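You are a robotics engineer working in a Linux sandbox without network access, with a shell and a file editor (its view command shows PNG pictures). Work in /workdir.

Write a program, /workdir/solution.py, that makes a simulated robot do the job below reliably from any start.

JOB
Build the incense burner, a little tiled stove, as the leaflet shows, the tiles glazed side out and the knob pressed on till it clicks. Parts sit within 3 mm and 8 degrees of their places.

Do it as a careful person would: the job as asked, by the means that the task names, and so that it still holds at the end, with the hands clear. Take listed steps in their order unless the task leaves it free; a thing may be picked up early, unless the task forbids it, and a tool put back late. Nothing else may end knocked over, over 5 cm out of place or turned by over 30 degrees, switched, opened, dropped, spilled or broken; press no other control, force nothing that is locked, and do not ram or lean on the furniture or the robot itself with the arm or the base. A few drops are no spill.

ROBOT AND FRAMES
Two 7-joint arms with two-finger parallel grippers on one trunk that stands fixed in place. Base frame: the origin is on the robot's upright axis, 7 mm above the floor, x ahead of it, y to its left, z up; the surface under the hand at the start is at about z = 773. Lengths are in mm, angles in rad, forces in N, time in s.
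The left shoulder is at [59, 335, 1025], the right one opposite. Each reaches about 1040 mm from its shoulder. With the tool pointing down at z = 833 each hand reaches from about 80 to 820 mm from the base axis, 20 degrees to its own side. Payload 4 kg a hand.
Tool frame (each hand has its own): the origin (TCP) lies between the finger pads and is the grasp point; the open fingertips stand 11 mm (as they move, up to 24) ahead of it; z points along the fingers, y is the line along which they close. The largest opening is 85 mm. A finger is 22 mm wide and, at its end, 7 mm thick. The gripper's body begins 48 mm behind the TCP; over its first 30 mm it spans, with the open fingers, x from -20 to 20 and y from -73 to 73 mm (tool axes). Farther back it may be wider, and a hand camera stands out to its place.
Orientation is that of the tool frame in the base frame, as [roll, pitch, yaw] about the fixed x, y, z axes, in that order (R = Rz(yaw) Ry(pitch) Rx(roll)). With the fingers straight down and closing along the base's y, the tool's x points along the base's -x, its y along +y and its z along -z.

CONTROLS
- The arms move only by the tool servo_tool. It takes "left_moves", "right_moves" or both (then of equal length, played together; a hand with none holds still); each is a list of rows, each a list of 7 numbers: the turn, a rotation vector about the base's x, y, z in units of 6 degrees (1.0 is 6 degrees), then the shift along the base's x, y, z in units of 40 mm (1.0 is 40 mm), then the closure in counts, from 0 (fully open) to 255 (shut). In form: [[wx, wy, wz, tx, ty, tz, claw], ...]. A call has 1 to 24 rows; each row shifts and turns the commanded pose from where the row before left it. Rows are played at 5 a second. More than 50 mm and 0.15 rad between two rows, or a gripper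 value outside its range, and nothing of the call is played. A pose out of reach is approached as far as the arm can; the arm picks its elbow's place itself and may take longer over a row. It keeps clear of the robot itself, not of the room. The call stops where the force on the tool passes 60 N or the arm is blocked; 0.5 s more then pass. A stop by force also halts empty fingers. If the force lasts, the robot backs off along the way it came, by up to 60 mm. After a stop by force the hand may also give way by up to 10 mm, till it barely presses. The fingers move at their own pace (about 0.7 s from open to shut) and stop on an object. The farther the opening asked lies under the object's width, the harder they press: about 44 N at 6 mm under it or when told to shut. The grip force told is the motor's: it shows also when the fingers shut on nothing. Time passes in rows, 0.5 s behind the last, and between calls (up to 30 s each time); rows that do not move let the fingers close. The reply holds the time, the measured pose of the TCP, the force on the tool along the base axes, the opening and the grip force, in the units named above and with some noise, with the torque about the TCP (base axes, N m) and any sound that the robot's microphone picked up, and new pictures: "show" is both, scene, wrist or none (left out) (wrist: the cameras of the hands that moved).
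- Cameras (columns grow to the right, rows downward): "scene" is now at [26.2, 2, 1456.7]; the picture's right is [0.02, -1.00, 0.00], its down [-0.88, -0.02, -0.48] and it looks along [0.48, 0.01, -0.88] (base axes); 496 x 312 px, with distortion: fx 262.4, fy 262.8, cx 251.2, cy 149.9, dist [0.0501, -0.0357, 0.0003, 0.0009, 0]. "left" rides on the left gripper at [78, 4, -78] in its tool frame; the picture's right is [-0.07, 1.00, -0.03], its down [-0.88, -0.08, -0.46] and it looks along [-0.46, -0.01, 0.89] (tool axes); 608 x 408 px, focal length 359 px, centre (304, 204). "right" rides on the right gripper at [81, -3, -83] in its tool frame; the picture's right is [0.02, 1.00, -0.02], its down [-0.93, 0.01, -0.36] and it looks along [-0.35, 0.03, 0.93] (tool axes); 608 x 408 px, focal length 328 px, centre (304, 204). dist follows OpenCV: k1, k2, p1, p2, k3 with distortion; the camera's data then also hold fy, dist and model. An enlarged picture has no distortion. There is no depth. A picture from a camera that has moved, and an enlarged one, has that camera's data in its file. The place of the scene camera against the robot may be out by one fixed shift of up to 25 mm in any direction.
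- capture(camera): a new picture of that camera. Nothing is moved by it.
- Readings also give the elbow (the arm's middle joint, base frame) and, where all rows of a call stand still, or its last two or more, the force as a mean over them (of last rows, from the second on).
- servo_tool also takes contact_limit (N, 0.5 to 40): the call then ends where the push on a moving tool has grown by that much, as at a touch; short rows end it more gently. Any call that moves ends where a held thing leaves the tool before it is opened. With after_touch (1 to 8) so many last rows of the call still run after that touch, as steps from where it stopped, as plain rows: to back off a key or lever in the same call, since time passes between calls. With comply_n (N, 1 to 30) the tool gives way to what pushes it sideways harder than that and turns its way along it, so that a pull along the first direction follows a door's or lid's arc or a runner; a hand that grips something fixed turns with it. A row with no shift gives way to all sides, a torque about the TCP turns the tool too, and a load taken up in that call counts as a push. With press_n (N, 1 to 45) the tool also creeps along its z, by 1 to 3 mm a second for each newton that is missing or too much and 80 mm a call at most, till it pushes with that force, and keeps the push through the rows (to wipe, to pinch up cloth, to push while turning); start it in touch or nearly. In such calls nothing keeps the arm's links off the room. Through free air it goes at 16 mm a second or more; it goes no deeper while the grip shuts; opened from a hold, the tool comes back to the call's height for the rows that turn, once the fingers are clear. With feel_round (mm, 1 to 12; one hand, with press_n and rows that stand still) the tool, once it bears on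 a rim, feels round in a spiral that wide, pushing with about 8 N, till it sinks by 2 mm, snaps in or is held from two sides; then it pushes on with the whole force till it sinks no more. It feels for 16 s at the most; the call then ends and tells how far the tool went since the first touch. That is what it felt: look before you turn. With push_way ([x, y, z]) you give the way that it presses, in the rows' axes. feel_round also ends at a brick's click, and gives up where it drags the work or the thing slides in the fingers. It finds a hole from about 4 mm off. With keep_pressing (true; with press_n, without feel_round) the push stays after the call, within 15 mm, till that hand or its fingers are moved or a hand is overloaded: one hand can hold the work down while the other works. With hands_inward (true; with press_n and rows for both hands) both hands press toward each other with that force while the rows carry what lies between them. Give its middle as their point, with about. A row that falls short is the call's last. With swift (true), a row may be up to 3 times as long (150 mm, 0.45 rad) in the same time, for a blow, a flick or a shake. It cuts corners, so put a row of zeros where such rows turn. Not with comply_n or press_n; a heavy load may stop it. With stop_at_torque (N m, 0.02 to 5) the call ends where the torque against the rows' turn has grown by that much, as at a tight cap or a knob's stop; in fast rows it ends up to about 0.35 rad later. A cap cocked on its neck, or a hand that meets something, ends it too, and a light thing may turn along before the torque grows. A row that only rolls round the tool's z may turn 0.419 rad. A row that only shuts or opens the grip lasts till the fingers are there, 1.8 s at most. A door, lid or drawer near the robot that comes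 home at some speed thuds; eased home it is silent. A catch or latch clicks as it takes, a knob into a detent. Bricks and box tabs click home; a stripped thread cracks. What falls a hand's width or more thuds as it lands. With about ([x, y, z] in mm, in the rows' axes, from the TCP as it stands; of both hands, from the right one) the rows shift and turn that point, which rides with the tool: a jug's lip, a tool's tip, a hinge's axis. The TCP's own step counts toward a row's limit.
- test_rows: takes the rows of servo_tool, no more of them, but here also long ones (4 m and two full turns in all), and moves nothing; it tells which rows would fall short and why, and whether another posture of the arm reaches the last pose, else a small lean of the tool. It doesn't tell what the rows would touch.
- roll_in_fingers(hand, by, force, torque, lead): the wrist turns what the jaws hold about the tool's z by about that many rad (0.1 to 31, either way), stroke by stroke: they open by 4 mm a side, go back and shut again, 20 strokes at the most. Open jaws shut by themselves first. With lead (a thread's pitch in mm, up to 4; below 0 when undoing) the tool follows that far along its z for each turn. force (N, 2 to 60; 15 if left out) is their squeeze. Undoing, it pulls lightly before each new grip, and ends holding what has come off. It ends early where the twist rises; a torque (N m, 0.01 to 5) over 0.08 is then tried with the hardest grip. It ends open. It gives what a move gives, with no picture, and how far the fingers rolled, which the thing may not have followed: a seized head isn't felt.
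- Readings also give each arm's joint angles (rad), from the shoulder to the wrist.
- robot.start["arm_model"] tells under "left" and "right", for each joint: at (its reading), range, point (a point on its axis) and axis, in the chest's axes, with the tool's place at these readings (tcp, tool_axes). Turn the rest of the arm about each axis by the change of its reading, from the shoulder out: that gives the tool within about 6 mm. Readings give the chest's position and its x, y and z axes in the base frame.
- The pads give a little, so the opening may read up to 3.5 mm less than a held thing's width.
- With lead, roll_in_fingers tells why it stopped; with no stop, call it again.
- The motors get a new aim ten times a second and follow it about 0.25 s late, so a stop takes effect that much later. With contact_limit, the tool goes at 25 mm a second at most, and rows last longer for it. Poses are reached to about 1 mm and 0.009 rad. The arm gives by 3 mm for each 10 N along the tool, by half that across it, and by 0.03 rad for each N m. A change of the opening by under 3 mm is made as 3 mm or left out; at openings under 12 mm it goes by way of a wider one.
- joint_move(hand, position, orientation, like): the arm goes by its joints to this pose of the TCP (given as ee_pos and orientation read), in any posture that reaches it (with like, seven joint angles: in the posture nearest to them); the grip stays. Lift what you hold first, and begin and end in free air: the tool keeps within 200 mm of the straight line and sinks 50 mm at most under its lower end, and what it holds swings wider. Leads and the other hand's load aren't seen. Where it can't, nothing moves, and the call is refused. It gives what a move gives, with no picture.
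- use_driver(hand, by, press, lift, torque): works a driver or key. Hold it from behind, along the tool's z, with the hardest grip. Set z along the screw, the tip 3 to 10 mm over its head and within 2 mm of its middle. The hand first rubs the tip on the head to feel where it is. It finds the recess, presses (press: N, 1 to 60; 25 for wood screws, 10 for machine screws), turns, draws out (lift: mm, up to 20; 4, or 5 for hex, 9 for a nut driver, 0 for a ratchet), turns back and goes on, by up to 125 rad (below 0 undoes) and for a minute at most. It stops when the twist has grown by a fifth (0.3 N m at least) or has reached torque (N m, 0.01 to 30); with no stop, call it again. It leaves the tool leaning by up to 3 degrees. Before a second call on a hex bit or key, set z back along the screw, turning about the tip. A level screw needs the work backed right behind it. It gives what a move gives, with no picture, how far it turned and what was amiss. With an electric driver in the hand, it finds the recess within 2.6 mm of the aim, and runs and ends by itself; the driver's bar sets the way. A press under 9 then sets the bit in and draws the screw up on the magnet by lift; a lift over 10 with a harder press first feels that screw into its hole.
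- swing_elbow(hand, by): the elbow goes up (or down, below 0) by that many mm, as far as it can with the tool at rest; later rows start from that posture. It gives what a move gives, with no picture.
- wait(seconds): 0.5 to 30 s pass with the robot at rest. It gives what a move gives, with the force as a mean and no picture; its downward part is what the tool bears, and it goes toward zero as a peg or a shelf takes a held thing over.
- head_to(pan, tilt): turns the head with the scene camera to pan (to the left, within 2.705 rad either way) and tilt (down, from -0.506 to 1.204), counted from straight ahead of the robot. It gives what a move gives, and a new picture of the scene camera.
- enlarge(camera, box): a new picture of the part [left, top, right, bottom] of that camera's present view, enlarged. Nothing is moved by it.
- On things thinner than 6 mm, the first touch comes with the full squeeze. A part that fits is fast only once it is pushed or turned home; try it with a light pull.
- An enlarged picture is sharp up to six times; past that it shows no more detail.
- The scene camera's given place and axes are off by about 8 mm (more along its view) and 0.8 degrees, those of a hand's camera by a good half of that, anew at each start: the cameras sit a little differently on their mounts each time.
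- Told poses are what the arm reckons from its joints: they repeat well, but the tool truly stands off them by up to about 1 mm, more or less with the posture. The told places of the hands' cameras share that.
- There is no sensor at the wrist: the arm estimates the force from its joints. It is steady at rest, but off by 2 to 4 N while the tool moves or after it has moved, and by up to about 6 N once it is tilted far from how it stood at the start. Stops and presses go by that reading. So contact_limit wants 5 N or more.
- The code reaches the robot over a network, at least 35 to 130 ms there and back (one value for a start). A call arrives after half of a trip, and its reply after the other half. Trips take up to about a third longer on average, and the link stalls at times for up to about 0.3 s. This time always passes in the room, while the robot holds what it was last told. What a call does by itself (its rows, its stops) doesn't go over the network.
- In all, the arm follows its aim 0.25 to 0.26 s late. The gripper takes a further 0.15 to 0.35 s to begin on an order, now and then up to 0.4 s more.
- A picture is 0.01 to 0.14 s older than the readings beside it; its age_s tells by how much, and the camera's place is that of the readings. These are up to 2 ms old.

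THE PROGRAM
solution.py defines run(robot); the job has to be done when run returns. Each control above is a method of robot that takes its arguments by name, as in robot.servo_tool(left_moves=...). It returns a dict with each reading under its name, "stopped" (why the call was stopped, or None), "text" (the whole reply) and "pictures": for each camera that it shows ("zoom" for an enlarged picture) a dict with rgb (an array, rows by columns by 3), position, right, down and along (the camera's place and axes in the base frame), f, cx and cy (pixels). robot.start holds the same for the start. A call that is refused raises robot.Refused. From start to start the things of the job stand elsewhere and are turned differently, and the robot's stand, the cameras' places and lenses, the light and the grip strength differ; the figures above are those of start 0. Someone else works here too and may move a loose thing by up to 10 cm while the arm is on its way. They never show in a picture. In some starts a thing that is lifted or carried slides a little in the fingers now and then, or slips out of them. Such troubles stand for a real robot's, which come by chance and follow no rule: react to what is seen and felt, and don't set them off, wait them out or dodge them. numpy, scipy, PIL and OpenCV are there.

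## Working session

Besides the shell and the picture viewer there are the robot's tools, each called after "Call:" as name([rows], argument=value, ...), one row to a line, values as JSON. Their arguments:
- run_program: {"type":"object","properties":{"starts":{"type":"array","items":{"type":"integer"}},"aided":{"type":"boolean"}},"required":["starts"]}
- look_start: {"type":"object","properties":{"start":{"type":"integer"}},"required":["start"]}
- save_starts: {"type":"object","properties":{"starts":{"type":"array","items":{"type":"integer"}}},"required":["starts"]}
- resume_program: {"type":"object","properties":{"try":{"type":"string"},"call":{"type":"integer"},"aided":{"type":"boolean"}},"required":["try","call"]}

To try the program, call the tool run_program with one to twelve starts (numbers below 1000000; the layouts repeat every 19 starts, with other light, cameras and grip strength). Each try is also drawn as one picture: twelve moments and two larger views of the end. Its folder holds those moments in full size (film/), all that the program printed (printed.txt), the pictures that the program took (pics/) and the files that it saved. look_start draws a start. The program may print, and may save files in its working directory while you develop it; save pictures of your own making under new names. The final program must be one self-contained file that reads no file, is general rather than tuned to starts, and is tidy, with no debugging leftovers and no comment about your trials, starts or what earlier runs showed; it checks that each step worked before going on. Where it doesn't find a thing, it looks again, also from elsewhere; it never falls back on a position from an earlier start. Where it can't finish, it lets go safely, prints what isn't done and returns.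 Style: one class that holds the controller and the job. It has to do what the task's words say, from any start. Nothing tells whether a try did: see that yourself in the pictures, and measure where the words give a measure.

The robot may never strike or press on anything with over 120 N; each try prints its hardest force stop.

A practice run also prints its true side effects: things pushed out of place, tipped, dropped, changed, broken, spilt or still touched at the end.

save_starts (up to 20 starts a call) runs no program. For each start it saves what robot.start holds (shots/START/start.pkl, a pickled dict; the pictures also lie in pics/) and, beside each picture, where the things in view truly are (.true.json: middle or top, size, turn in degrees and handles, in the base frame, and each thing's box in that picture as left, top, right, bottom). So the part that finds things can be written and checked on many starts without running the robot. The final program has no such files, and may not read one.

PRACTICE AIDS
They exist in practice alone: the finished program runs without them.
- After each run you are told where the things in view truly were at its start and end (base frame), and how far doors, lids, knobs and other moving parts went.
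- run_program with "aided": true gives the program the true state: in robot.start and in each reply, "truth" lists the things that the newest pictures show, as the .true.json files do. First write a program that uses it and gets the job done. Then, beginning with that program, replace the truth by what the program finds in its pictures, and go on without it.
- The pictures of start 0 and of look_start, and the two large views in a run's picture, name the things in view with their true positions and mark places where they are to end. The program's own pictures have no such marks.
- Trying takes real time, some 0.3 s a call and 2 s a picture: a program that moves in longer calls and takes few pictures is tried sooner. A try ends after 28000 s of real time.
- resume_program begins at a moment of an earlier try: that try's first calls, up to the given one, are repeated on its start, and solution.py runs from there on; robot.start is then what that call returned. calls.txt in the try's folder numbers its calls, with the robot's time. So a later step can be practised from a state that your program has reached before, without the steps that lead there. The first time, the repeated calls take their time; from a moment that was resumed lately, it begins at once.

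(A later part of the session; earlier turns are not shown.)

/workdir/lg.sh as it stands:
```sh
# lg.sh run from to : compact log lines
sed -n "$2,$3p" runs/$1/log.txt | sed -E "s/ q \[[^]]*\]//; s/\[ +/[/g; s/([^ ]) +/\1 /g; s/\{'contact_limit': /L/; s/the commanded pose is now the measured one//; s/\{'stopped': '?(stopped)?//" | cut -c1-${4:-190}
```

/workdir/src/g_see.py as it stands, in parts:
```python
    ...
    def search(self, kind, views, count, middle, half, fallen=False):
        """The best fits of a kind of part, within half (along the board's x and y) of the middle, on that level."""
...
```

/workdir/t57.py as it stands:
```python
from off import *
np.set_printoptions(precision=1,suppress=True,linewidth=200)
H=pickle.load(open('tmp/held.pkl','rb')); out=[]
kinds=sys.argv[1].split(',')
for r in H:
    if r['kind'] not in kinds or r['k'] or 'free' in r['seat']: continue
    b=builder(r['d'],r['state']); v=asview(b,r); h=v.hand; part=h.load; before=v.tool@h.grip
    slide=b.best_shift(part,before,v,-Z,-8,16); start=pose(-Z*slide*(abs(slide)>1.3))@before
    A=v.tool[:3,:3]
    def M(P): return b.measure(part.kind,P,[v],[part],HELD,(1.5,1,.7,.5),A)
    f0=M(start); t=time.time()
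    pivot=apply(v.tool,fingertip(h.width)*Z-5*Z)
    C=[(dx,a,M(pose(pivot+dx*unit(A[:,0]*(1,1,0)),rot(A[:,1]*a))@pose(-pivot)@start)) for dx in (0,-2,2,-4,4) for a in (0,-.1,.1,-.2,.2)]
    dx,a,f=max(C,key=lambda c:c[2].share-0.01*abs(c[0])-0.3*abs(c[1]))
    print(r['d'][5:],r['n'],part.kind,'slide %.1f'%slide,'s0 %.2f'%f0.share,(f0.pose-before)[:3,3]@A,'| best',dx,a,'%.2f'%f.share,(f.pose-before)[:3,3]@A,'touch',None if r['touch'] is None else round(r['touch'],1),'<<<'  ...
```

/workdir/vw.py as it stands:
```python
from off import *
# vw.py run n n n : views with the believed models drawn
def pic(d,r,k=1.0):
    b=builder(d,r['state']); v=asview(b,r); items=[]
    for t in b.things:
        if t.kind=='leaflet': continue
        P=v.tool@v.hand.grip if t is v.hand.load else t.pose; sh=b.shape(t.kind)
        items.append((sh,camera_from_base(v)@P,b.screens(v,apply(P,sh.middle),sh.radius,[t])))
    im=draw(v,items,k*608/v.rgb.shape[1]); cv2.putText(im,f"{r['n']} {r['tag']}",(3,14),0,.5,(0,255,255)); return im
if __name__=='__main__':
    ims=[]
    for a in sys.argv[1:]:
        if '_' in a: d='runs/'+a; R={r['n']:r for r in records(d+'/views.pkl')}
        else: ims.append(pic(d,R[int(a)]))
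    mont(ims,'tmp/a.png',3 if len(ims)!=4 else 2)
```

```bash
cd /workdir && cat > t58.py <<'E'
import re,sys
import numpy as np
np.set_printoptions(precision=1,suppress=True,linewidth=200)
def vec(s): return np.array([float(x) for x in s.replace(',',' ').split()])
for a in sys.argv[1:]:
    d,n=a.split(':'); L=open(f'runs/{d}/log.txt').read().split('\n')
    i=[k for k,l in enumerate(L) if re.match(rf' *view {n} ',l)][0]; print('==',a); R=[];F=None
    for l in L[i:]:
        if re.match(r' *(fill|pick|recover)',l): break
        m=re.search(r'<fit frame q\S+ s(\S+) .*\] (\[[^\]]*\]) z\[.*y(\S+)>',l)
        if m: F=vec(m.group(2)[1:-1]); y=np.radians(float(m.group(3))); A=np.array([[np.cos(y),np.sin(y),0],[-np.sin(y),np.cos(y),0],[0,0,1]]); fs=m.group(1); fy=m.group(3)
        m=re.search(r'<fit (bench|tile) q\S+ s(\S+) .*\] (\[[^\]]*\]) z\[([^\]]*)\] y(\S+)>',l)
        if m: bs=m.group(2); by=m.group(5); bz=m.group(4); bp=vec(m.group(3)[1:-1])
        if "'contact_limit': 7" in l:
            m=re.search(r'\d+ \[([^\]]*)\] err \[([^\]]*)\] F \[([^\]]*)\] gap (\S+) (\S+)',l); p=vec(m.group(1))+vec(m.group(2))
            print('  tool in frame',A@(p-F),'err',A@vec(m.group(2)),'F',A@vec(m.group(3)),'frame',F,fy,fs,'part',by,bs,'grip',m.group(4),m.group(5))
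    print('  end',A@(bp-F),by,bs)
E
python t58.py 021_start78:22 021_start79:25 018_start57:26 019_start84:22 018_start44:22 018_start40:39 017_start64:26 021_start81:22 015_start27:22
```

```text
== 021_start78:22
  tool in frame [-87.5   9.3  50.8] err [-0.1  0.3 13.9] F [ 2.1 -0.3 -2.9] frame [473.4  27.2 778.8] -101.7 0.92 part -101.9 0.86 grip 61.2 35.6
  tool in frame [-85.5   9.2  52.1] err [ 0.8  0.1 17.1] F [ 2.4 -1.2 -2.3] frame [473.3  26.9 778.8] -101.7 0.92 part -101.8 0.90 grip 61.2 34.9
  tool in frame [-88.4   9.1  51.5] err [ 0.1  0.2 13.9] F [ 2.7 -0.2 -1.6] frame [473.3  26.5 778.8] -101.8 0.93 part -101.7 0.89 grip 61.2 35.6
  tool in frame [-86.9   8.9  47.2] err [-0.6  0.  10.8] F [ 1.9 -1.1 -0.2] frame [473.1  26.5 778.8] -101.8 0.88 part -101.6 0.94 grip 61.2 35.4
  end [-85.7   8.9  10.8] -102.0 0.88
== 021_start79:25
  tool in frame [86.5  9.3 51.3] err [-0.1  0.4 14. ] F [-0.4 -1.1  3.8] frame [400.6  83.3 789.6] 174.7 0.91 part -5.0 0.89 grip 60.4 49.3
  tool in frame [85.3  9.5 52. ] err [-0.4  0.6 15.7] F [ 0.8 -1.3  3. ] frame [400.6  83.5 789.6] 174.7 0.92 part -5.4 0.87 grip 60.4 49.1
  tool in frame [86.9  9.  47.1] err [-0.5  0.2 10.2] F [-1.5  0.7  2. ] frame [400.6  83.5 789.6] 174.7 0.91 part -5.4 0.88 grip 60.4 49.2
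  end [85.4  8.5 10.8] -4.5 0.97
== 018_start57:26
  tool in frame [-86.5   8.2  50.4] err [-0.3 -0.5 13.8] F [0.  0.2 0.4] frame [489.7  16.  780.8] 160.4 0.87 part -19.4 0.92 grip 60.7 39.6
  tool in frame [-86.8   8.3  50.6] err [ 0.4 -0.5 14.9] F [-0.3 -0.2 -0.2] frame [489.7  16.1 780.8] 160.3 0.91 part -19.4 0.78 grip 60.7 39.7
  tool in frame [-86.6   8.1  46.9] err [-0.4 -0.9 10.6] F [-0.8  1.6  0.5] frame [489.6  16.2 780.8] 160.4 0.92 part -19.6 0.84 grip 60.7 39.9
  end [-85.6   8.9  10.5] -19.6 0.92
== 019_start84:22
  tool in frame [-83.    9.   50.5] err [ 0.   0.4 13.1] F [-0.3  2.1 -0.4] frame [351.4 112.2 793.9] 4.5 0.93 part -175.2 0.87 grip 58.4 89.6
  tool in frame [-83.8   8.7  46.4] err [-0.5  0.2 10.6] F [ 1.2  1.8 -0.4] frame [351.4 112.7 793.9] 4.5 0.93 part -175.7 0.95 grip 58.4 89.6
  end [-82.3   9.   10.5] -175.9 0.92
== 018_start44:22
  tool in frame [-88.3   9.8  52. ] err [ 0.7  0.1 13.6] F [1.1 1.  0.1] frame [415.9  37.4 779.3] -102.2 0.85 part -102.2 0.86 grip 61.6 70.8
  tool in frame [-87.6   9.7  48.2] err [ 0.1  0.2 11.3] F [-1.5  0.3  0.9] frame [416.   37.5 779.3] -102.2 0.82 part -102.2 0.88 grip 61.6 70.7
  end [-86.9   9.4  11.1] -102.3 0.97
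== 018_start40:39
  tool in frame [86.7  9.2 50.5] err [-0.2  0.2 13.5] F [-3.   1.8 -2.9] frame [472.8  28.1 778.5] -101.6 0.92 part -101.7 0.93 grip 61.2 83.6
  tool in frame [87.1  9.1 47.2] err [-0.9  0.2 10.9] F [-1.8 -0.2 -0.6] frame [472.9  28.2 778.5] -101.5 0.93 part -101.6 0.87 grip 61.2 82.7
  end [85.7  9.6 11. ] -101.6 0.87
== 017_start64:26
  tool in frame [-84.1   8.2  50.8] err [ 0.4 -0.5 13.7] F [ 0.4 -0.  -0.7] frame [532.9 140.5 783. ] -100.8 0.86 part -100.8 0.83 grip 58.3 69.5
  tool in frame [-83.6   8.5  50.6] err [-0.2 -0.4 14.5] F [-1.6 -0.7  2. ] frame [532.9 140.5 783. ] -100.8 0.84 part -100.7 0.82 grip 58.3 69.7
  tool in frame [-83.6   8.6  51. ] err [ 0.4 -0.2 15.4] F [-0.6 -0.9  0.8] frame [532.9 140.5 783. ] -100.9 0.83 part -100.7 0.76 grip 58.3 70.4
  tool in frame [-83.    9.3  51.5] err [-0.4  0.5 15.4] F [-0.7 -0.1  1.6] frame [532.8 140.4 783. ] -100.9 0.80 part -101.1 0.78 grip 58.3 69.5
  tool in frame [-83.6   7.6  47.1] err [ 0.6 -0.1  9.6] F [-0.4 -1.9  2.5] frame [532.9 140.3 783. ] -100.9 0.85 part -101.1 0.81 grip 58.3 69.7
  end [-82.3   8.3  10.4] -101.2 0.93
== 021_start81:22
  tool in frame [-81.7   8.2  48.3] err [-0.6  0.4 11.8] F [-0.7  0.1  2.9] frame [563.9  45.9 783.2] -79.6 0.91 part -79.8 0.87 grip 58.0 51.7
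  tool in frame [-79.6   8.   53. ] err [-0.5  0.1 19.5] F [0.1 1.1 2.7] frame [563.3  45.7 783.2] -79.4 0.88 part -79.9 0.48 grip 58.0 52.1
  tool in frame [-84.    8.1  53. ] err [-0.5  0.1 15. ] F [-0.4  0.9  2.3] frame [563.4  45.4 783.2] -79.4 0.90 part -79.4 0.94 grip 58.0 51.6
  tool in frame [-82.2   8.3  48.3] err [-0.5  0.2 10.1] F [-0.8  1.1  3.8] frame [563.3  45.6 783.2] -79.4 0.90 part -79.4 0.94 grip 58.0 52.0
  end [-82.1   8.7  10.3] -79.5 0.88
== 015_start27:22
  tool in frame [-84.1   8.4  50.1] err [ 0.4  0.3 13.1] F [ 1.3 -1.6  3. ] frame [351.2 112.7 794.1] 4.5 0.90 part -175.1 0.88 grip 58.5 57.3
  tool in frame [-84.9   8.5  50.2] err [ 0.1  0.4 14.6] F [ 1.8 -1.2  2. ] frame [351.1 112.6 794.1] 4.4 0.87 part -175.6 0.66 grip 58.5 56.5
  tool in frame [-84.4   8.1  50.4] err [-0.4 -0.  14.9] F [-2.4  0.9  0.6] frame [350.5 112.8 794.1] 4.3 0.87 part -175.6 0.68 grip 58.5 56.2
  tool in frame [-85.7   9.   50.2] err [ 0.1  0.6 14.4] F [2.5 0.  2.3] frame [350.7 112.8 794.1] 4.3 0.85 part -175.5 0.68 grip 58.5 57.2
  tool in frame [-85.    9.7  54.7] err [-0.1  0.4 19.2] F [ 0.8 -0.2  2.7] frame [348.9 113.1 794.1] 4.0 0.89 part -175.5 0.65 grip 58.5 56.8
  tool in frame [-83.1   7.3  49.8] err [-0.7  0.1  9.2] F [ 0.7 -1.8  1.8] frame [348.9 113.4 794.1] 3.9 0.91 part -176.1 0.76 grip 58.5 56.7
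  end [-81.5   8.2  10.4] -175.4 0.95
```

```bash
cd /workdir && sed -i 's/for dx in (0,-2,2,-4,4) for a/for dx in (0,) for a/' t57.py && (python t57.py tile,door > tmp/o1.txt & python t57.py cornice,dish,cone,dome,knob > tmp/o2.txt; wait); wc -l tmp/o1.txt tmp/o2.txt; python - <<'E'
import re
for f in('tmp/o1.txt','tmp/o2.txt'):
    for l in open(f):
        t=re.search(r'touch (\S+)',l).group(1); s0=float(re.search(r's0 (\S+)',l).group(1))
        if '<<<' in l or (t!='None' and abs(float(t))>(3 if 'knob' in l else 1.6)) or s0<0.6: print(l.strip())
E
```

```text
  350 tmp/o1.txt
  123 tmp/o2.txt
  473 total
015_start20 28 door slide -1.2 s0 0.75 [ 0.2  0.4 -0. ] | best 0 -0.1 0.82 [-2.6  0.5 -0.2] touch -0.6 <<<
015_start21 42 tile slide -0.8 s0 0.76 [-0.  0. -0.] | best 0 -0.1 0.90 [-2.8  0.  -0.1] touch -0.6 <<<
015_start24 40 tile slide 0.4 s0 0.75 [0.1 0.2 0. ] | best 0 -0.1 0.82 [-2.5  0.1 -0. ] touch -0.5 <<<
015_start25 68 tile slide -1.2 s0 0.77 [ 0.1  0.2 -0. ] | best 0 -0.1 0.87 [-2.8  0.2 -0.1] touch -1.1 <<<
015_start27 33 door slide 0.0 s0 0.66 [-0.1 -0.  -0. ] | best 0 -0.1 0.86 [-2.3  0.5 -0. ] touch -0.6 <<<
015_start27 64 tile slide 1.2 s0 0.97 [ 0.5 -0.1  0. ] | best 0 0 0.97 [ 0.5 -0.1  0. ] touch 1.7
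017_start38 45 tile slide -0.4 s0 0.76 [-0.1  0.1 -0. ] | best 0 0.2 0.83 [ 5.6  0.1 -0.5] touch -0.5 <<<
017_start41 49 tile slide -0.4 s0 0.84 [ 0.1 -0.1 -0. ] | best 0 -0.1 0.93 [-2.6 -0.1 -0.1] touch -0.4 <<<
017_start64 53 tile slide 0.8 s0 0.58 [-0.1 -0.1 -0. ] | best 0 0 0.58 [-0.1 -0.1 -0. ] touch 3.2
017_start64 87 tile slide -0.4 s0 0.77 [-0.4 -0.1 -0. ] | best 0 -0.1 0.88 [-2.3 -0.1 -0.1] touch -0.9 <<<
017_start64 94 tile slide 0.0 s0 0.85 [-0.2 -0.1 -0. ] | best 0 0 0.85 [-0.2 -0.1 -0. ] touch 21.1
017_start64 106 tile slide 0.0 s0 0.72 [-0.3 -0.  -0. ] | best 0 0 0.72 [-0.3 -0.  -0. ] touch 20.6
017_start64 118 tile slide 0.0 s0 0.90 [-0.3  0.1 -0. ] | best 0 0 0.90 [-0.3  0.1 -0. ] touch 20.8
017_start64 130 tile slide -0.4 s0 0.99 [-0.5  0.1 -0. ] | best 0 0 0.99 [-0.5  0.1 -0. ] touch 22.9
017_start64 142 tile slide 0.0 s0 0.96 [-0.2  0.  -0. ] | best 0 0 0.96 [-0.2  0.  -0. ] touch 21.5
017_start64 163 tile slide -1.2 s0 0.77 [-0.1 -0.2 -0. ] | best 0 -0.1 0.96 [-2.6 -0.2 -0.1] touch -0.7 <<<
017_start65 36 door slide 1.6 s0 0.53 [ 0.1 -0.3  1.6] | best 0 0.2 0.66 [5.8 0.1 1. ] touch 1.7 <<<
017_start65 51 tile slide 0.4 s0 0.76 [ 0.1 -0.2 -0. ] | best 0 0 0.76 [ 0.1 -0.2 -0. ] touch 4.6
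017_start65 72 tile slide -1.2 s0 0.78 [ 0.2 -0.2  0. ] | best 0 0.2 0.87 [ 5.3 -0.2  1.3] touch -0.5 <<<
018_start40 43 door slide -1.6 s0 0.87 [ 0.   0.  -1.6] | best 0 0 0.87 [ 0.   0.  -1.6] touch 83.4
018_start40 69 tile slide 1.6 s0 1.00 [ 0.4 -0.2  1.6] | best 0 0 1.00 [ 0.4 -0.2  1.6] touch 3.9
018_start40 90 tile slide -0.4 s0 0.89 [-0.3 -0.3 -0. ] | best 0 0 0.89 [-0.3 -0.3 -0. ] touch -1.7
018_start44 45 door slide -0.4 s0 0.65 [-0.2 -0.1 -0. ] | best 0 0 0.65 [-0.2 -0.1 -0. ] touch 84.9
018_start44 59 tile slide -0.4 s0 0.73 [-0.1 -0.1 -0. ] | best 0 0.1 0.81 [ 2.8 -0.2 -0.2] touch 0.0 <<<
018_start57 68 tile slide 0.0 s0 0.88 [-0.2  0.1 -0. ] | best 0 0 0.88 [-0.2  0.1 -0. ] touch -1.8
018_start61 59 door slide -1.6 s0 0.85 [-0.3 -0.3 -1.6] | best 0 -0.1 0.92 [-2.3 -0.3 -1.7] touch -0.6 <<<
018_start61 74 tile slide -1.6 s0 0.88 [ 0.1  0.2 -1.6] | best 0 -0.1 0.98 [-2.   0.1 -1.8] touch 0.3 <<<
019_start84 62 tile slide 0.8 s0 0.88 [ 0.  -0.2 -0. ] | best 0 0 0.88 [ 0.  -0.2 -0. ] touch 1.9
020_start63 44 tile slide 1.6 s0 0.86 [0.1 0.  1.6] | best 0 0 0.86 [0.1 0.  1.6] touch 6.1
020_start76 28 door slide -0.8 s0 0.59 [-0.2 -0.1 -0. ] | best 0 0 0.59 [-0.2 -0.1 -0. ] touch -0.3
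020_start76 38 tile slide 0.0 s0 0.67 [-0.1 -0.1 -0. ] | best 0 0.2 0.75 [ 5.6 -0.  -0.7] touch -0.8 <<<
021_start79 44 tile slide -0.4 s0 0.65 [-0.2  0.1 -0. ] | best 0 0.1 0.74 [ 2.8 -0.1 -0.2] touch -1.0 <<<
021_start79 65 tile slide -1.6 s0 0.76 [ 0.3 -0.1 -1.5] | best 0 -0.1 0.86 [-2.1 -0.1 -2.6] touch -0.9 <<<
021_start80 58 tile slide -0.4 s0 0.89 [-0.   0.1 -0. ] | best 0 0 0.89 [-0.   0.1 -0. ] touch 2.6
021_start80 70 tile slide -0.8 s0 0.69 [-0.1  0.1 -0. ] | best 0 0.1 0.78 [ 2.8  0.1 -0.1] touch -1.4 <<<
021_start81 49 tile slide -0.8 s0 0.79 [-0.   0.3 -0. ] | best 0 0.1 0.86 [ 2.6  0.2 -0.1] touch 0.1 <<<
021_start81 55 tile slide 4.8 s0 0.83 [-0.2 -0.2  4.8] | best 0 0.2 0.93 [6.4 0.1 4.1] touch None <<<
021_start82 37 tile slide 0.4 s0 0.97 [ 0. -0.  0.] | best 0 0 0.97 [ 0. -0.  0.] touch 3.6
015_start21 74 cone slide -0.8 s0 0.97 [-0.4  0.  -0. ] | best 0 0 0.97 [-0.4  0.  -0. ] touch -1.9
015_start21 87 knob slide -1.2 s0 0.74 [-0.8  0.  -0. ] | best 0 0.1 0.86 [ 0.3  0.  -0.1] touch 1.1 <<<
017_start38 212 knob slide -0.8 s0 0.68 [-0.2 -0.1 -0. ] | best 0 0.2 0.89 [ 1.  -0.2 -0.3] touch 0.9 <<<
017_start41 102 cone slide 1.6 s0 0.92 [0.2 0.  1.6] | best 0 0 0.92 [0.2 0.  1.6] touch 2.9
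017_start41 116 knob slide -0.4 s0 0.72 [-0.4 -0.  -0. ] | best 0 0.1 0.80 [ 0.3 -0.1 -0.1] touch 2.6 <<<
017_start64 316 knob slide -0.8 s0 0.87 [-0.4 -0.  -0. ] | best 0 0.2 0.95 [ 0.9 -0.  -0.3] touch 2.9 <<<
017_start65 105 knob slide -0.8 s0 0.78 [-0.5 -0.1 -0. ] | best 0 0.2 0.86 [ 0.8 -0.  -0.1] touch 1.9 <<<
018_start39 93 dome slide -1.6 s0 0.72 [ 0.4  0.  -1.6] | best 0 -0.1 0.80 [-0.7 -0.  -1.6] touch -0.3 <<<
018_start43 121 knob slide -1.2 s0 0.83 [-0.1  0.2 -0. ] | best 0 0.1 0.93 [ 0.3  0.2 -0.1] touch 1.6 <<<
018_start44 101 knob slide -0.8 s0 0.72 [-0.5  0.  -0. ] | best 0 0.2 0.89 [ 0.7  0.  -0.2] touch 1.4 <<<
018_start57 94 knob slide -0.4 s0 0.67 [-0.4 -0.1 -0. ] | best 0 0.2 0.85 [ 0.8 -0.1 -0.1] touch 1.3 <<<
020_start60 103 cone slide 1.6 s0 0.48 [-0.3 -0.2  1.6] | best 0 -0.2 0.60 [-2.7 -0.1  1.4] touch 12.0 <<<
020_start83 103 cone slide 1.6 s0 0.92 [ 0.  -0.   1.6] | best 0 0 0.92 [ 0.  -0.   1.6] touch 1.9
021_start79 84 knob slide -0.4 s0 0.67 [-0.3 -0.  -0. ] | best 0 0.2 0.86 [ 1.1 -0.1 -0.2] touch 0.8 <<<
021_start82 75 cone slide 1.6 s0 0.90 [ 0.2 -0.   1.6] | best 0 0 0.90 [ 0.2 -0.   1.6] touch 1.7
```

```bash
cd /workdir && sh lg.sh 021_start80 352 402 170 | grep -v 'sight_load #'
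```

```text
   . l #282 5 [387.02 298.07 899.69] err [-0.32 0.53 0.31] F [0.4, -0.1, -1.8] gap 7.5 27.9 t 413.3 
 put #282 <left> <lower back right tile tile>
   . l #283 11 [547.14 122.65 959.04] err [0.36 -0.05 0.36] F [-0.2, -0.3, -0.3] gap 7.5 27.8 t 416.1 
   view 49 put
  = measure_level <fit frame q0.62 s0.87 c0.46 n862 v[0.02 0.85 -0. 0. -0. 0.01] [511. 146.31 791.76] z[-0. -0. 1.] y-87.5> 0.2s
   = measure <fit tile q0.65 s0.83 c0.82 n89 v[0.13 0.08 0. 0. 0. 0. ] [547.06 122.16 895.53] z[0. 0. 1.] y92.1> 0.0s
  = sight_load 15.20 0.0s
   . l #286 1 [547.39 121.79 964.21] err [-0.09 0.41 -0.61] F [1.2, -0.8, -1.5] gap 7.5 27.5 t 418.3 L8} 
   view 50 put
  = measure_level <fit frame q0.64 s0.87 c0.48 n906 v[1.97 -0.11 -0. 0. -0. -0. ] [510.98 146.21 791.76] z[-0. -0. 1.] y-87.5> 0.2s
   = measure <fit tile q0.64 s0.81 c0.81 n89 v[0.04 0. -0. -0. -0. 0. ] [547.01 121.18 899.56] z[0. 0. 1.] y92.6> 0.0s
  = sight_load 0.04 0.0s
   . l #289 2 [547.35 121.72 956.21] err [0.15 -0.72 0.19] F [-0.1, 0.4, 0.0] gap 7.5 27.6 t 420.6 L8} 
   . l #290 1 [547.35 121.72 956.21] err [-0.35 0.78 0.39] F [-0.5, 0.8, 0.1] gap 7.5 27.8 t 421.4 L8} 
   . l #291 1 [547.35 121.72 956.21] err [0.15 -0.52 0.29] F [0.6, 1.4, -1.0] gap 7.5 28.0 t 422.1 L8} 
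   . l #292 49 [547.35 121.72 860.79] err [0.75 -0.32 86.01] F [0.3, 0.0, -0.1] gap 7.5 27.9 t 424.6 L7} "stopped in row 9 (left hand): the force on the tool changed by a
  correct_height #292 <left> 5.01
   . l #293 3 [547.35 121.72 959.22] err [0.15 -0.32 0.08] F [0.2, -0.9, -1.9] gap 7.5 27.8 t 425.9 
   . l #294 1 [547.21 124.86 959.22] err [-0.31 0.24 -0.92] F [0.6, -0.9, -0.7] gap 7.5 27.9 t 426.6 
   view 51 put
  = measure_level <fit frame q0.62 s0.85 c0.48 n896 v[2. 0.12 -0. 0. 0. -0. ] [510.96 146.33 791.76] z[0. -0. 1.] y-87.5> 0.2s
   = measure <fit tile q0.39 s0.55 c0.63 n89 v[-0.05 0.37 -0. 0. -0. 0. ] [547. 120.63 899.53] z[-0. 0.01 1. ] y92.4> 0.0s
  = sight_load 0.36 0.0s
   . l #297 2 [547.6 124.93 951.2 ] err [-0.2 -0.43 0.5 ] F [-0.1, -0.9, -0.7] gap 7.5 27.7 t 429.2 L8} 
   . l #298 1 [547.6 124.93 951.2 ] err [0.2 -0.43 0.2 ] F [-0.8, -0.6, -1.0] gap 7.5 28.4 t 429.9 L8} 
   . l #299 49 [547.6 124.93 855.88] err [0.1 -0.53 94.12] F [-0.8, 0.4, 0.1] gap 7.5 27.9 t 431.4 L7} "stopped in row 5 (left hand): the force on the tool changed by as 
  correct_height #299 <left> -3.20
   . l #300 3 [547.6 124.93 962.4 ] err [0. -0.33 -0. ] F [1.2, -0.9, -1.2] gap 7.5 28.0 t 432.6 
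   . l #301 1 [547.7 122.92 962.4 ] err [0.8 -0.62 -0.2 ] F [1.3, 0.8, -0.3] gap 7.5 27.7 t 433.4 
   view 52 put
  = measure_level <fit frame q0.60 s0.85 c0.43 n899 v[0.24 -2.26 -0. 0. -0. -0. ] [511.23 146.07 791.76] z[-0. -0. 1.] y-87.5> 0.2s
   = measure <fit tile q0.46 s0.65 c0.63 n90 v[-0.01 0.07 0. 0. -0. 0. ] [547.49 120.51 903.1 ] z[0.01 0. 1. ] y92.3> 0.0s
  = sight_load 3.20 0.1s
   . l #304 1 [548.08 122.65 959.22] err [0.12 0.15 -0.22] F [0.7, -0.3, -1.1] gap 7.5 27.5 t 435.6 L8} 
   view 53 put
  = measure_level <fit frame q0.61 s0.84 c0.46 n896 v[-0.25 0.12 -0. 0. 0. -0. ] [510.96 146.19 791.76] z[0. -0. 1.] y-87.5> 0.2s
   = measure <fit tile q0.37 s0.56 c0.50 n99 v[0.4 0. 0.01 -0. 0. 0. ] [547.29 120.26 887.82] z[0.01 0. 1. ] y92.3> 0.0s
  = sight_load 12.41 0.0s
   . l #307 1 [547.81 122.24 963.6 ] err [-0.61 -0.14 0.5 ] F [1.0, -0.5, -0.7] gap 7.5 28.3 t 437.7 L8} 
   . l #308 1 [547.81 122.24 963.6 ] err [-0.61 0.06 -0. ] F [0.7, -0.2, -0.8] gap 7.5 27.8 t 438.5 L8} 
   . l #309 1 [547.81 122.24 963.6 ] err [0.19 -0.14 -0.7 ] F [0.6, -0.8, -0.6] gap 7.5 27.9 t 439.2 L8} 
  lose #310 <tile [387.27 297.69 791.77] z[-0. -0. 1.] y102.2> [548.4 122.4 949.6]
   . l #310 49 [547.81 122.24 869.18] err [0.59 0.16 80.42] F [0.5, -0.8, -0.7] gap 0.0 22.6 t 442.0 L7} "stopped in row 11 (left hand): the force on the tool changed by 
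  !! put the tile slipped from the left hand
 !! fill the tile slipped from the left hand
recover #310
```

```bash
cd /workdir && python vw.py 021_start80 48 49 50 51 52 53; sh lg.sh 021_start80 340 352 200
```

```text
  = measure <fit tile q0.58 s0.93 c0.62 n46 v[-0.28 0.03 0. -0. -0. 0. ] [522.16 94.58 807.36] z[-0. 0. 1.] y3.4> 0.0s
fill #275 <lower back right tile tile>
 pick #275 <plan left <tile [387.03 297.83 791.76] z[-0. -0. 1.] y103.3> to lower back right tile cost 0.8 w7.8 gap20 [0. 0. 47.93] z[0. 0. -1.] y180.0>
   . r #276 17 [389.8 -535.4 1054.9] err [-0.3 0. -0.9] F [-0.1, -0.2, 2.0] gap 19.5 0.0 t 404.1 
   . l #277 8 [387. 297.83 899.68] err [-1.2 -0.43 -1.48] F [-0.6, -1.1, 0.8] gap 19.5 0.1 t 406.3 
   view 48 pick
  = measure <fit tile q0.82 s0.99 c0.84 n130 v[0.23 -0.12 0.01 0. -0. -0.02] [387.23 297.71 791.76] z[-0. -0. 1.] y102.3> 0.0s
  = measure <fit tile q0.81 s0.97 c0.84 n130 v[-1.69 -0.59 0.01 0. -0. -0.02] [387.26 297.69 791.76] z[-0. -0. 1.] y102.3> 0.0s
  = measure <fit tile q0.44 s0.65 c0.51 n129 v[-0.67 -0.24 -0. 0. -0. -0. ] [384.39 297.13 791.76] z[-0. -0. 1.] y103.1> 0.0s
  = measure <fit tile q0.83 s0.99 c0.84 n130 v[0.03 -0.02 0. 0. -0. -0. ] [387.27 297.69 791.77] z[-0. -0. 1.] y102.2> 0.0s
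   . l #280 7 [387.02 298.07 839.69] err [-0.62 0.03 0.41] F [1.8, -2.1, 1.0] gap 19.5 0.0 t 410.4 L8} 
   . l #281 1 [387.02 298.07 839.69] err [-0.52 0.03 0.61] F [1.1, -1.8, 1.8] gap 7.5 27.7 t 411.8 
   . l #282 5 [387.02 298.07 899.69] err [-0.32 0.53 0.31] F [0.4, -0.1, -1.8] gap 7.5 27.9 t 413.3 
```

View /workdir/tmp/a.png

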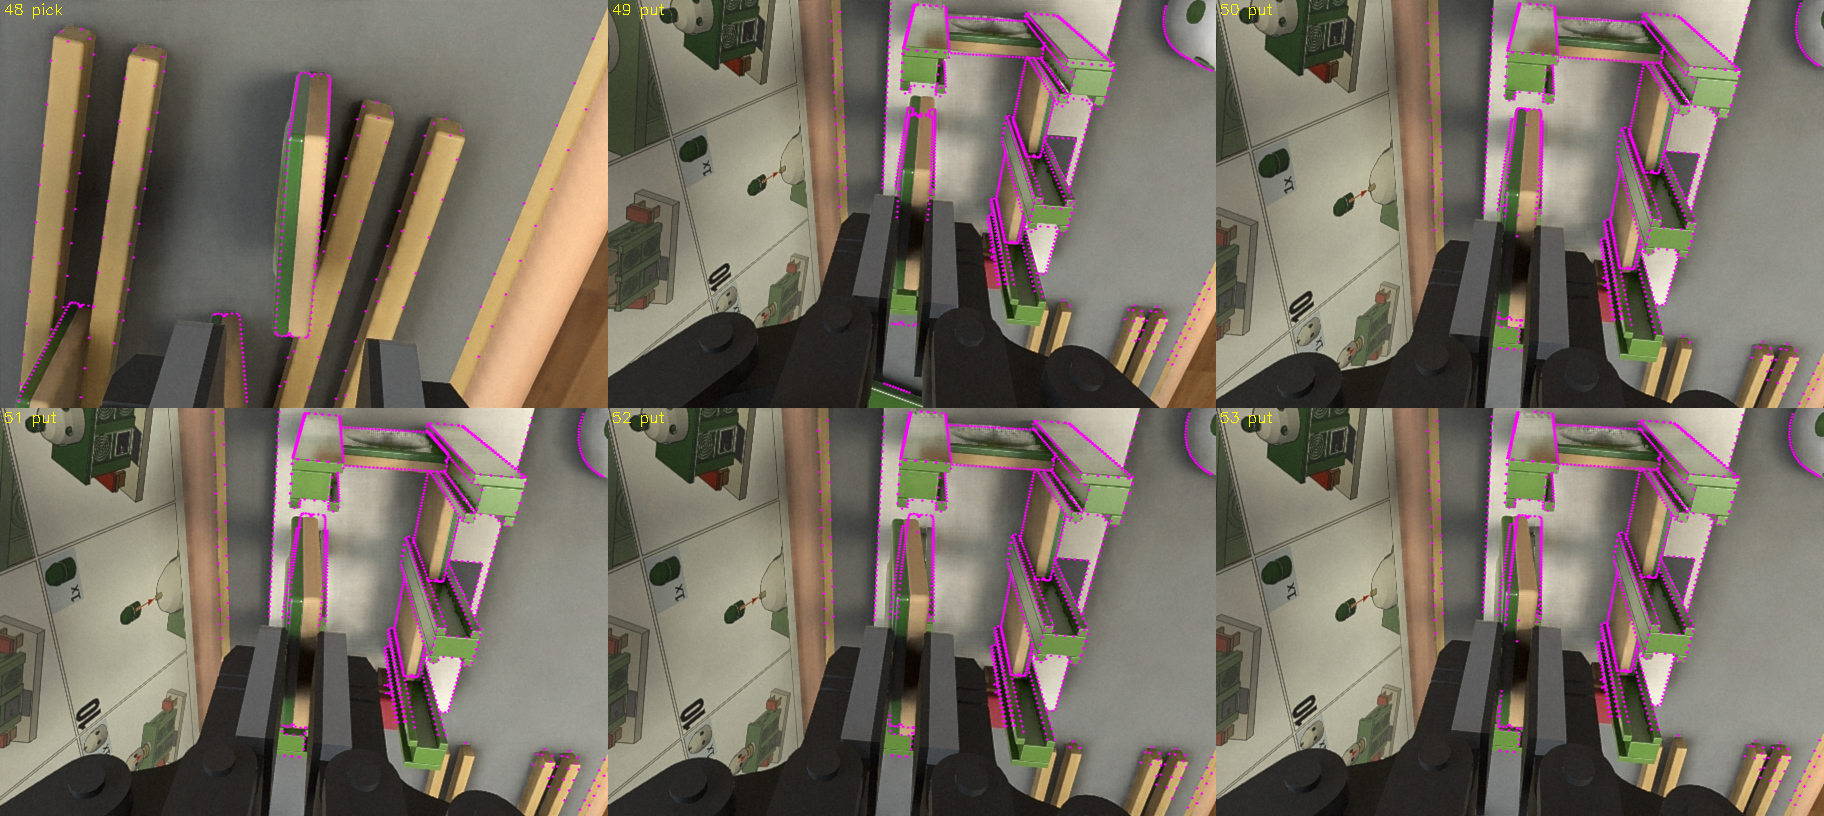

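```bash
cd /workdir && cat > t59.py <<'E'
import glob,re
n=0
for f in sorted(glob.glob('runs/01[5-9]_*/log.txt')+glob.glob('runs/02*_*/log.txt')):
    cur=None; out=[]
    for l in open(f):
        m=re.match(r' *put #\d+ <(\w+)> <(.*)>',l)
        if m: cur=[m.group(2)]; out.append(cur); n+=1; continue
        if re.match(r' *(pick|fill|recover)',l): cur=None
        if cur is None: continue
        m=re.match(r' *= sight_load (\S+)',l)
        if m: cur.append(float(m.group(1)))
        if "'contact_limit': 7" in l: cur.append('T%.1f'%(float(re.search(r'err \[([^\]]*)\]',l).group(1).split()[2])-10))
        if '!! put' in l: cur.append(l.strip()[7:])
    for c in out:
        if len(c)>1 and isinstance(c[1],float) and c[1]>2.6: print(f.split('/')[1],str(c)[:150])
print(n)
E
python t59.py
```

```text
015_start21 ['lower front right tile tile', 5.2, 0.04, 'T1.5']
015_start21 ['upper back right tile tile', 10.0, 0.03, 'T1.2']
015_start21 ['dish dish', 3.61, 0.03, 'T-0.1']
015_start24 ['free spot', 3.1, 0.04, 'T-1.6']
015_start25 ['right bench bench', 2.77, 0.03, 'T-0.4']
015_start25 ['upper back left tile tile', 3.6, 5.6, 'T-1.9']
015_start25 ['upper left tile tile', 4.8, 0.07, 'T0.2']
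015_start26 ['lower right tile tile', 4.8, 0.11, 'T0.6']
015_start26 ['upper back right tile tile', 3.21, 0.08, 'T-0.1']
015_start27 ['lower front right tile tile', 4.41, 0.11, 'T1.0']
017_start41 ['left bench bench', 4.03, 0.03, 'T0.7']
017_start41 ['lower right tile tile', 4.01, 0.06, 'T-0.1']
017_start41 ['free spot', 3.87, 0.06, 'T-1.6']
017_start64 ['free spot', 8.54, 0.03, 'T-8.6']
017_start65 ['free spot', 5.25, 0.16, 'T-8.8']
017_start65 ['upper back right tile tile', 2.81, 0.05, 'T1.8']
018_start40 ['lower left tile tile', 3.61, 0.15, 'T-0.0']
018_start40 ['free spot', 4.09, 0.06, 'T-2.6']
019_start58 ['lower back left tile tile', 3.6, 0.25, 'T-0.2']
019_start58 ['upper right tile tile', 4.41, 0.1, 'T-1.1']
019_start58 ['upper back left tile tile', 3.2, 0.05, 'T-1.4']
019_start63 ['right bench bench', 2.78, 0.19, 'T2.2', 0.31, 'T10.4', 0.6, 'T4.8', 0.11, 'T-0.2']
019_start84 ['lower left tile tile', 4.39, 0.08, 'T-0.2']
020_start60 ['free spot', 2.88, 0.02, 'T0.4']
020_start60 ['lower back right tile tile', 3.6, 0.05, 'T0.2']
020_start60 ['lower back left tile tile', 3.6, 0.06, 'T-0.1']
020_start60 ['upper front left tile tile', 4.4, 0.05, 'T0.3']
020_start63 ['lower back left tile tile', 4.4, 0.08, 'T0.4']
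020_start63 ['upper left tile tile', 4.41, 0.09, 'T0.6']
020_start63 ['free spot', 3.09, 0.09, 'T-2.3']
020_start83 ['left bench bench', 3.24, 0.08, 'T4.7', 0.09, 'T0.6']
020_start83 ['lower back left tile tile', 5.6, 0.1, 'T-0.3']
020_start83 ['upper front left tile tile', 5.2, 0.08, 'T-0.7']
020_start83 ['upper front right tile tile', 5.6, 0.06, 'T-0.8']
020_start83 ['upper left tile tile', 3.2, 0.25, 'T-0.8']
021_start80 ['lower back right tile tile', 15.2, 0.04, 'T76.0', 0.36, 'T84.1', 3.2, 12.41, 'T70.4', 'the tile slipped from the left hand']
021_start80 ['upper left tile tile', 3.21, 0.05, 'T6.4', 6.0, 0.03, 'T0.3']
021_start81 ['upper right tile tile', 4.8, 0.18, 'T-0.9']
021_start81 ['upper left tile tile', 3.99, 0.08, 'T-1.4']
021_start82 ['free spot', 3.41, 0.19, 'T-2.2']
705
```

```bash
cd /workdir && n=$(grep -n 'view 37 ' runs/021_start82/log.txt | cut -d: -f1); sh lg.sh 021_start82 $((n-14)) $((n+60)) 180 | grep -v 'sight_load #'; python vw.py 021_start82 37 38 40 41 42 43
```

```text
fill #185 <lower back right tile tile>
 pick #185 <plan right <tile [272.52 -122.98 780.69] z[-0.02 0.01 1. ] y85.4> to lower back right tile cost 0.6 w8.2 gap20 [0. 0. 49.08] z[0. 0. -1.] y-0.0>
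   . l #186 15 [386.2 534. 1054.8] err [-0.2 0.5 -0.6] F [-1.4, -1.5, 1.6] gap 20.5 0.0 t 294.6 
   . r #187 12 [272.16 -122.77 888.36] err [-0.06 1.57 -0.46] F [1.5, 0.4, 0.0] gap 19.5 0.0 t 297.7 
   view 36 pick
  = measure <fit tile q0.73 s0.86 c0.85 n138 v[0.4 -0.21 0.01 0. -0. -0.02] [272.57 -122.98 779.3 ] z[-0. -0. 1.] y84.5> 0.0s
  = measure <fit tile q0.51 s0.76 c0.52 n100 v[-0.45 -0.14 0. 0. -0. -0.01] [269.72 -122.75 779.29] z[-0. -0. 1.] y85.0> 0.0s
  = measure <fit tile q0.76 s0.89 c0.87 n138 v[-1.57 -0.06 0.01 0. -0. -0.02] [272.58 -122.99 779.3 ] z[-0. -0. 1.] y84.5> 0.0s
  = measure <fit tile q0.72 s0.86 c0.85 n138 v[-0.05 -0.01 0. 0. -0. 0. ] [272.54 -123. 779.3 ] z[-0. -0. 1.] y84.5> 0.0s
   . r #190 7 [272.8 -123.55 828.38] err [0.4 0.05 -0.08] F [1.4, 1.5, 0.2] gap 19.5 0.1 t 301.8 L8} 
   . r #191 1 [272.8 -123.55 828.38] err [0.3 -0.05 -0.18] F [1.4, 1.5, 0.1] gap 8.0 92.0 t 303.4 
   . r #192 5 [272.8 -123.55 888.38] err [0.1 -0.15 0.22] F [1.9, 0.9, -0.3] gap 8.0 92.9 t 305.0 
 put #192 <right> <lower back right tile tile>
   . r #193 10 [445.89 1.71 951.68] err [0.41 0.29 -0.38] F [1.1, -0.1, -0.3] gap 8.0 92.9 t 307.6 
   view 37 put
  = measure_level <fit frame q0.56 s0.81 c0.42 n703 v[-1.82 0.04 0. 0. 0. 0. ] [415.6 37.64 779.29] z[0. -0. 1.] y-102.3> 0.2s
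   = measure <fit tile q0.71 s0.97 c0.73 n74 v[0.05 -0.02 0. 0. -0. 0. ] [445.56 1.75 903.21] z[0. 0. 1.] y77.5> 0.0s
  = sight_load 0.06 0.0s
   . r #196 3 [446.1 1.74 933.7 ] err [-0.6 0.56 0.2 ] F [2.1, 0.2, 0.2] gap 8.0 93.1 t 310.5 L8} 
   . r #197 1 [446.1 1.74 933.7 ] err [0.2 -0.04 0.2 ] F [2.4, 0.0, -0.1] gap 8.0 92.8 t 311.3 L8} 
   . r #199 51 [446.1 1.74 834.32] err [0.3 0.16 13.58] F [0.8, 0.7, 0.0] gap 8.0 92.3 t 321.8 L7} "stopped in row 23 (right hand): the force on the tool changed by as much as was 
   . r #200 11 [446.1 1.74 941.7 ] err [-0.2 -0.14 -1.1 ] F [2.7, 0.4, -1.5] gap 8.0 93.5 t 325.3 
   . r #201 1 [446.1 1.74 941.7 ] err [-0.3 0.16 0.2 ] F [2.6, 0.2, -1.6] gap 8.0 92.9 t 326.8 
   view 38 put
  = measure_level <fit frame q0.62 s0.84 c0.49 n634 v[-0.13 -2.11 0. 0. 0. -0. ] [415.49 37.53 779.29] z[0. -0. 1.] y-102.4> 0.1s
   = measure <fit tile q0.72 s0.97 c0.74 n75 v[0.3 0.05 0. 0. 0. 0. ] [445.44 2.49 890.48] z[0.01 0. 1. ] y77.5> 0.0s
  = sight_load 2.24 0.0s
   . r #204 2 [445.59 -0.64 933.72] err [0.91 -0.46 0.18] F [2.4, 1.3, -0.3] gap 8.0 92.6 t 329.1 L8} 
   . r #205 1 [445.59 -0.64 933.72] err [-0.39 0.54 0.08] F [2.3, 1.6, 0.0] gap 8.0 92.6 t 329.9 L8} 
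   . r #206 1 [445.59 -0.64 933.72] err [-0.29 -0.46 0.18] F [1.7, 1.0, 0.6] gap 8.0 92.7 t 330.7 L8} 
   . r #208 51 [445.59 -0.64 834.35] err [0.41 0.24 13.65] F [2.0, 1.3, 0.6] gap 8.0 92.4 t 341.3 L7} "stopped in row 23 (right hand): the force on the tool changed by as much as w
   . r #209 11 [445.59 -0.64 941.72] err [-0.19 -0.16 0.48] F [1.6, 1.1, -0.3] gap 8.0 92.4 t 344.0 
   . r #210 1 [445.59 -0.64 941.72] err [-0.19 -0.16 0.38] F [1.7, 1.1, -0.3] gap 8.0 92.5 t 344.8 
   view 39 put
  = measure_level <fit frame q0.60 s0.83 c0.47 n656 v[-0.14 -0.29 0. 0. 0. -0.01] [415.34 35.23 779.29] z[0. -0. 1.] y-102.8> 0.1s
   = measure <fit tile q0.72 s0.97 c0.75 n76 v[-0.3 -0.01 -0.01 -0. -0. -0. ] [445.25 1.54 893.52] z[0.01 -0. 1. ] y77.5> 0.0s
  = sight_load 0.30 0.0s
   . r #213 1 [445.23 -2.88 941.71] err [0.77 -0.02 0.29] F [1.2, 1.0, 0.0] gap 8.0 92.8 t 346.9 L8} 
   view 40 put
  = measure_level <fit frame q0.62 s0.86 c0.46 n653 v[0.07 2.07 0. 0. 0. 0. ] [415.42 35.31 779.29] z[0. -0. 1.] y-102.8> 0.2s
   = measure <fit tile q0.72 s0.97 c0.75 n76 v[-0.19 -0.01 -0. 0. -0. 0. ] [445.73 -0.86 893.19] z[0.01 0. 1. ] y77.5> 0.0s
  = sight_load 0.20 0.1s
   . r #216 2 [445.53 -1.74 933.71] err [-0.33 -0.26 -0.51] F [2.5, 0.0, 1.1] gap 8.0 92.1 t 349.2 L8} 
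   . r #217 1 [445.53 -1.74 933.71] err [-0.33 -0.26 -0.21] F [2.5, 0.0, 0.9] gap 8.0 92.2 t 350.0 L8} 
   . r #219 51 [445.53 -1.74 834.73] err [0.37 0.54 13.37] F [2.1, 1.0, 0.0] gap 8.0 93.0 t 360.6 L7} "stopped in row 23 (right hand): the force on the tool changed by as much as w
   . r #220 11 [445.53 -1.74 941.71] err [0.47 0.24 0.99] F [2.3, 0.8, -1.2] gap 8.0 93.1 t 363.4 
   . r #221 1 [445.33 -2.61 941.71] err [-0.13 -0.19 0.69] F [3.0, 0.9, -0.6] gap 8.0 92.9 t 364.1 
   view 41 put
  = measure_level <fit frame q0.61 s0.83 c0.49 n653 v[-0.08 -2.56 0. 0. 0. -0. ] [415.34 34.76 779.29] z[0. -0. 1.] y-103.0> 0.2s
   = measure <fit tile q0.70 s0.93 c0.77 n76 v[-0.16 0.11 -0. -0. -0. -0. ] [445.08 -0.57 891.93] z[0. -0. 1.] y77.0> 0.0s
  = sight_load 1.09 0.1s
   . r #224 2 [444.77 -5.23 933.72] err [0.63 -0.27 -0.42] F [2.0, 0.5, 0.5] gap 8.0 92.0 t 366.5 L8} 
   . r #225 1 [444.77 -5.23 933.72] err [-0.37 -0.07 -0.22] F [2.5, -0.1, 0.7] gap 8.0 92.6 t 367.2 L8} 
   . r #226 51 [444.77 -5.23 834.75] err [0.03 0.33 97.75] F [1.8, 0.4, 0.9] gap 8.0 92.7 t 368.8 L7} "stopped in row 5 (right hand): the force on the tool changed by as much as wa
  correct_height #226 <right> -3.18
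   . r #227 3 [444.77 -5.23 944.9 ] err [-0.17 0.43 0.6 ] F [1.9, 0.1, -0.8] gap 8.0 92.9 t 370.0 
   . r #228 1 [445.13 -1.81 944.9 ] err [-0.23 0.21 -0. ] F [2.2, 0.6, -0.3] gap 8.0 92.7 t 370.8 
   view 42 put
  = measure_level <fit frame q0.63 s0.86 c0.50 n655 v[-0.05 -2.13 0. 0. 0. 0. ] [415.28 34.62 779.29] z[0. -0. 1.] y-103.0> 0.1s
   = measure <fit tile q0.72 s0.96 c0.76 n75 v[-0.13 0.04 -0.01 0. -0. 0. ] [444.77 -1.14 893.35] z[0. -0. 1.] y77.0> 0.0s
  = sight_load 0.13 0.0s
   . r #231 2 [444.06 -1.56 936.9 ] err [-0.16 -0.24 -0.4 ] F [0.5, 0.9, 1.0] gap 8.0 92.7 t 373.1 L8} 
   . r #233 51 [444.06 -1.56 838.1 ] err [0.14 0.26 9.9 ] F [2.7, 0.4, 0.9] gap 8.0 92.5 t 383.9 L7} "stopped in row 24 (right hand): the force on the tool changed by as much as wa
   . r #234 1 [444.06 -1.56 848. ] err [-0.36 -0.14 0. ] F [3.5, -0.6, 0.6] gap 8.0 92.9 t 384.6 
   . r #235 1 [444.06 -1.56 848. ] err [-0.36 0.16 0.3 ] F [2.4, -0.3, 0.6] gap 20.5 0.0 t 385.6 
   . r #236 7 [444.06 -1.56 933.19] err [-0.76 0.16 0.21] F [1.1, 1.0, 0.4] gap 20.5 0.0 t 387.6 
   view 43 put
  = measure <fit tile q0.55 s0.76 c0.72 n69 v[-0.65 0.05 -0. -0. -0. -0. ] [444.45 -0.97 795.62] z[0. -0. 1.] y76.9> 0.0s
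  = measure <fit tile q0.59 s0.85 c0.78 n50 v[-0.09 -0.2 0. -0. -0. 0.02] [443.05 -0.77 795.62] z[0. -0. 1.] y78.0> 0.0s
```

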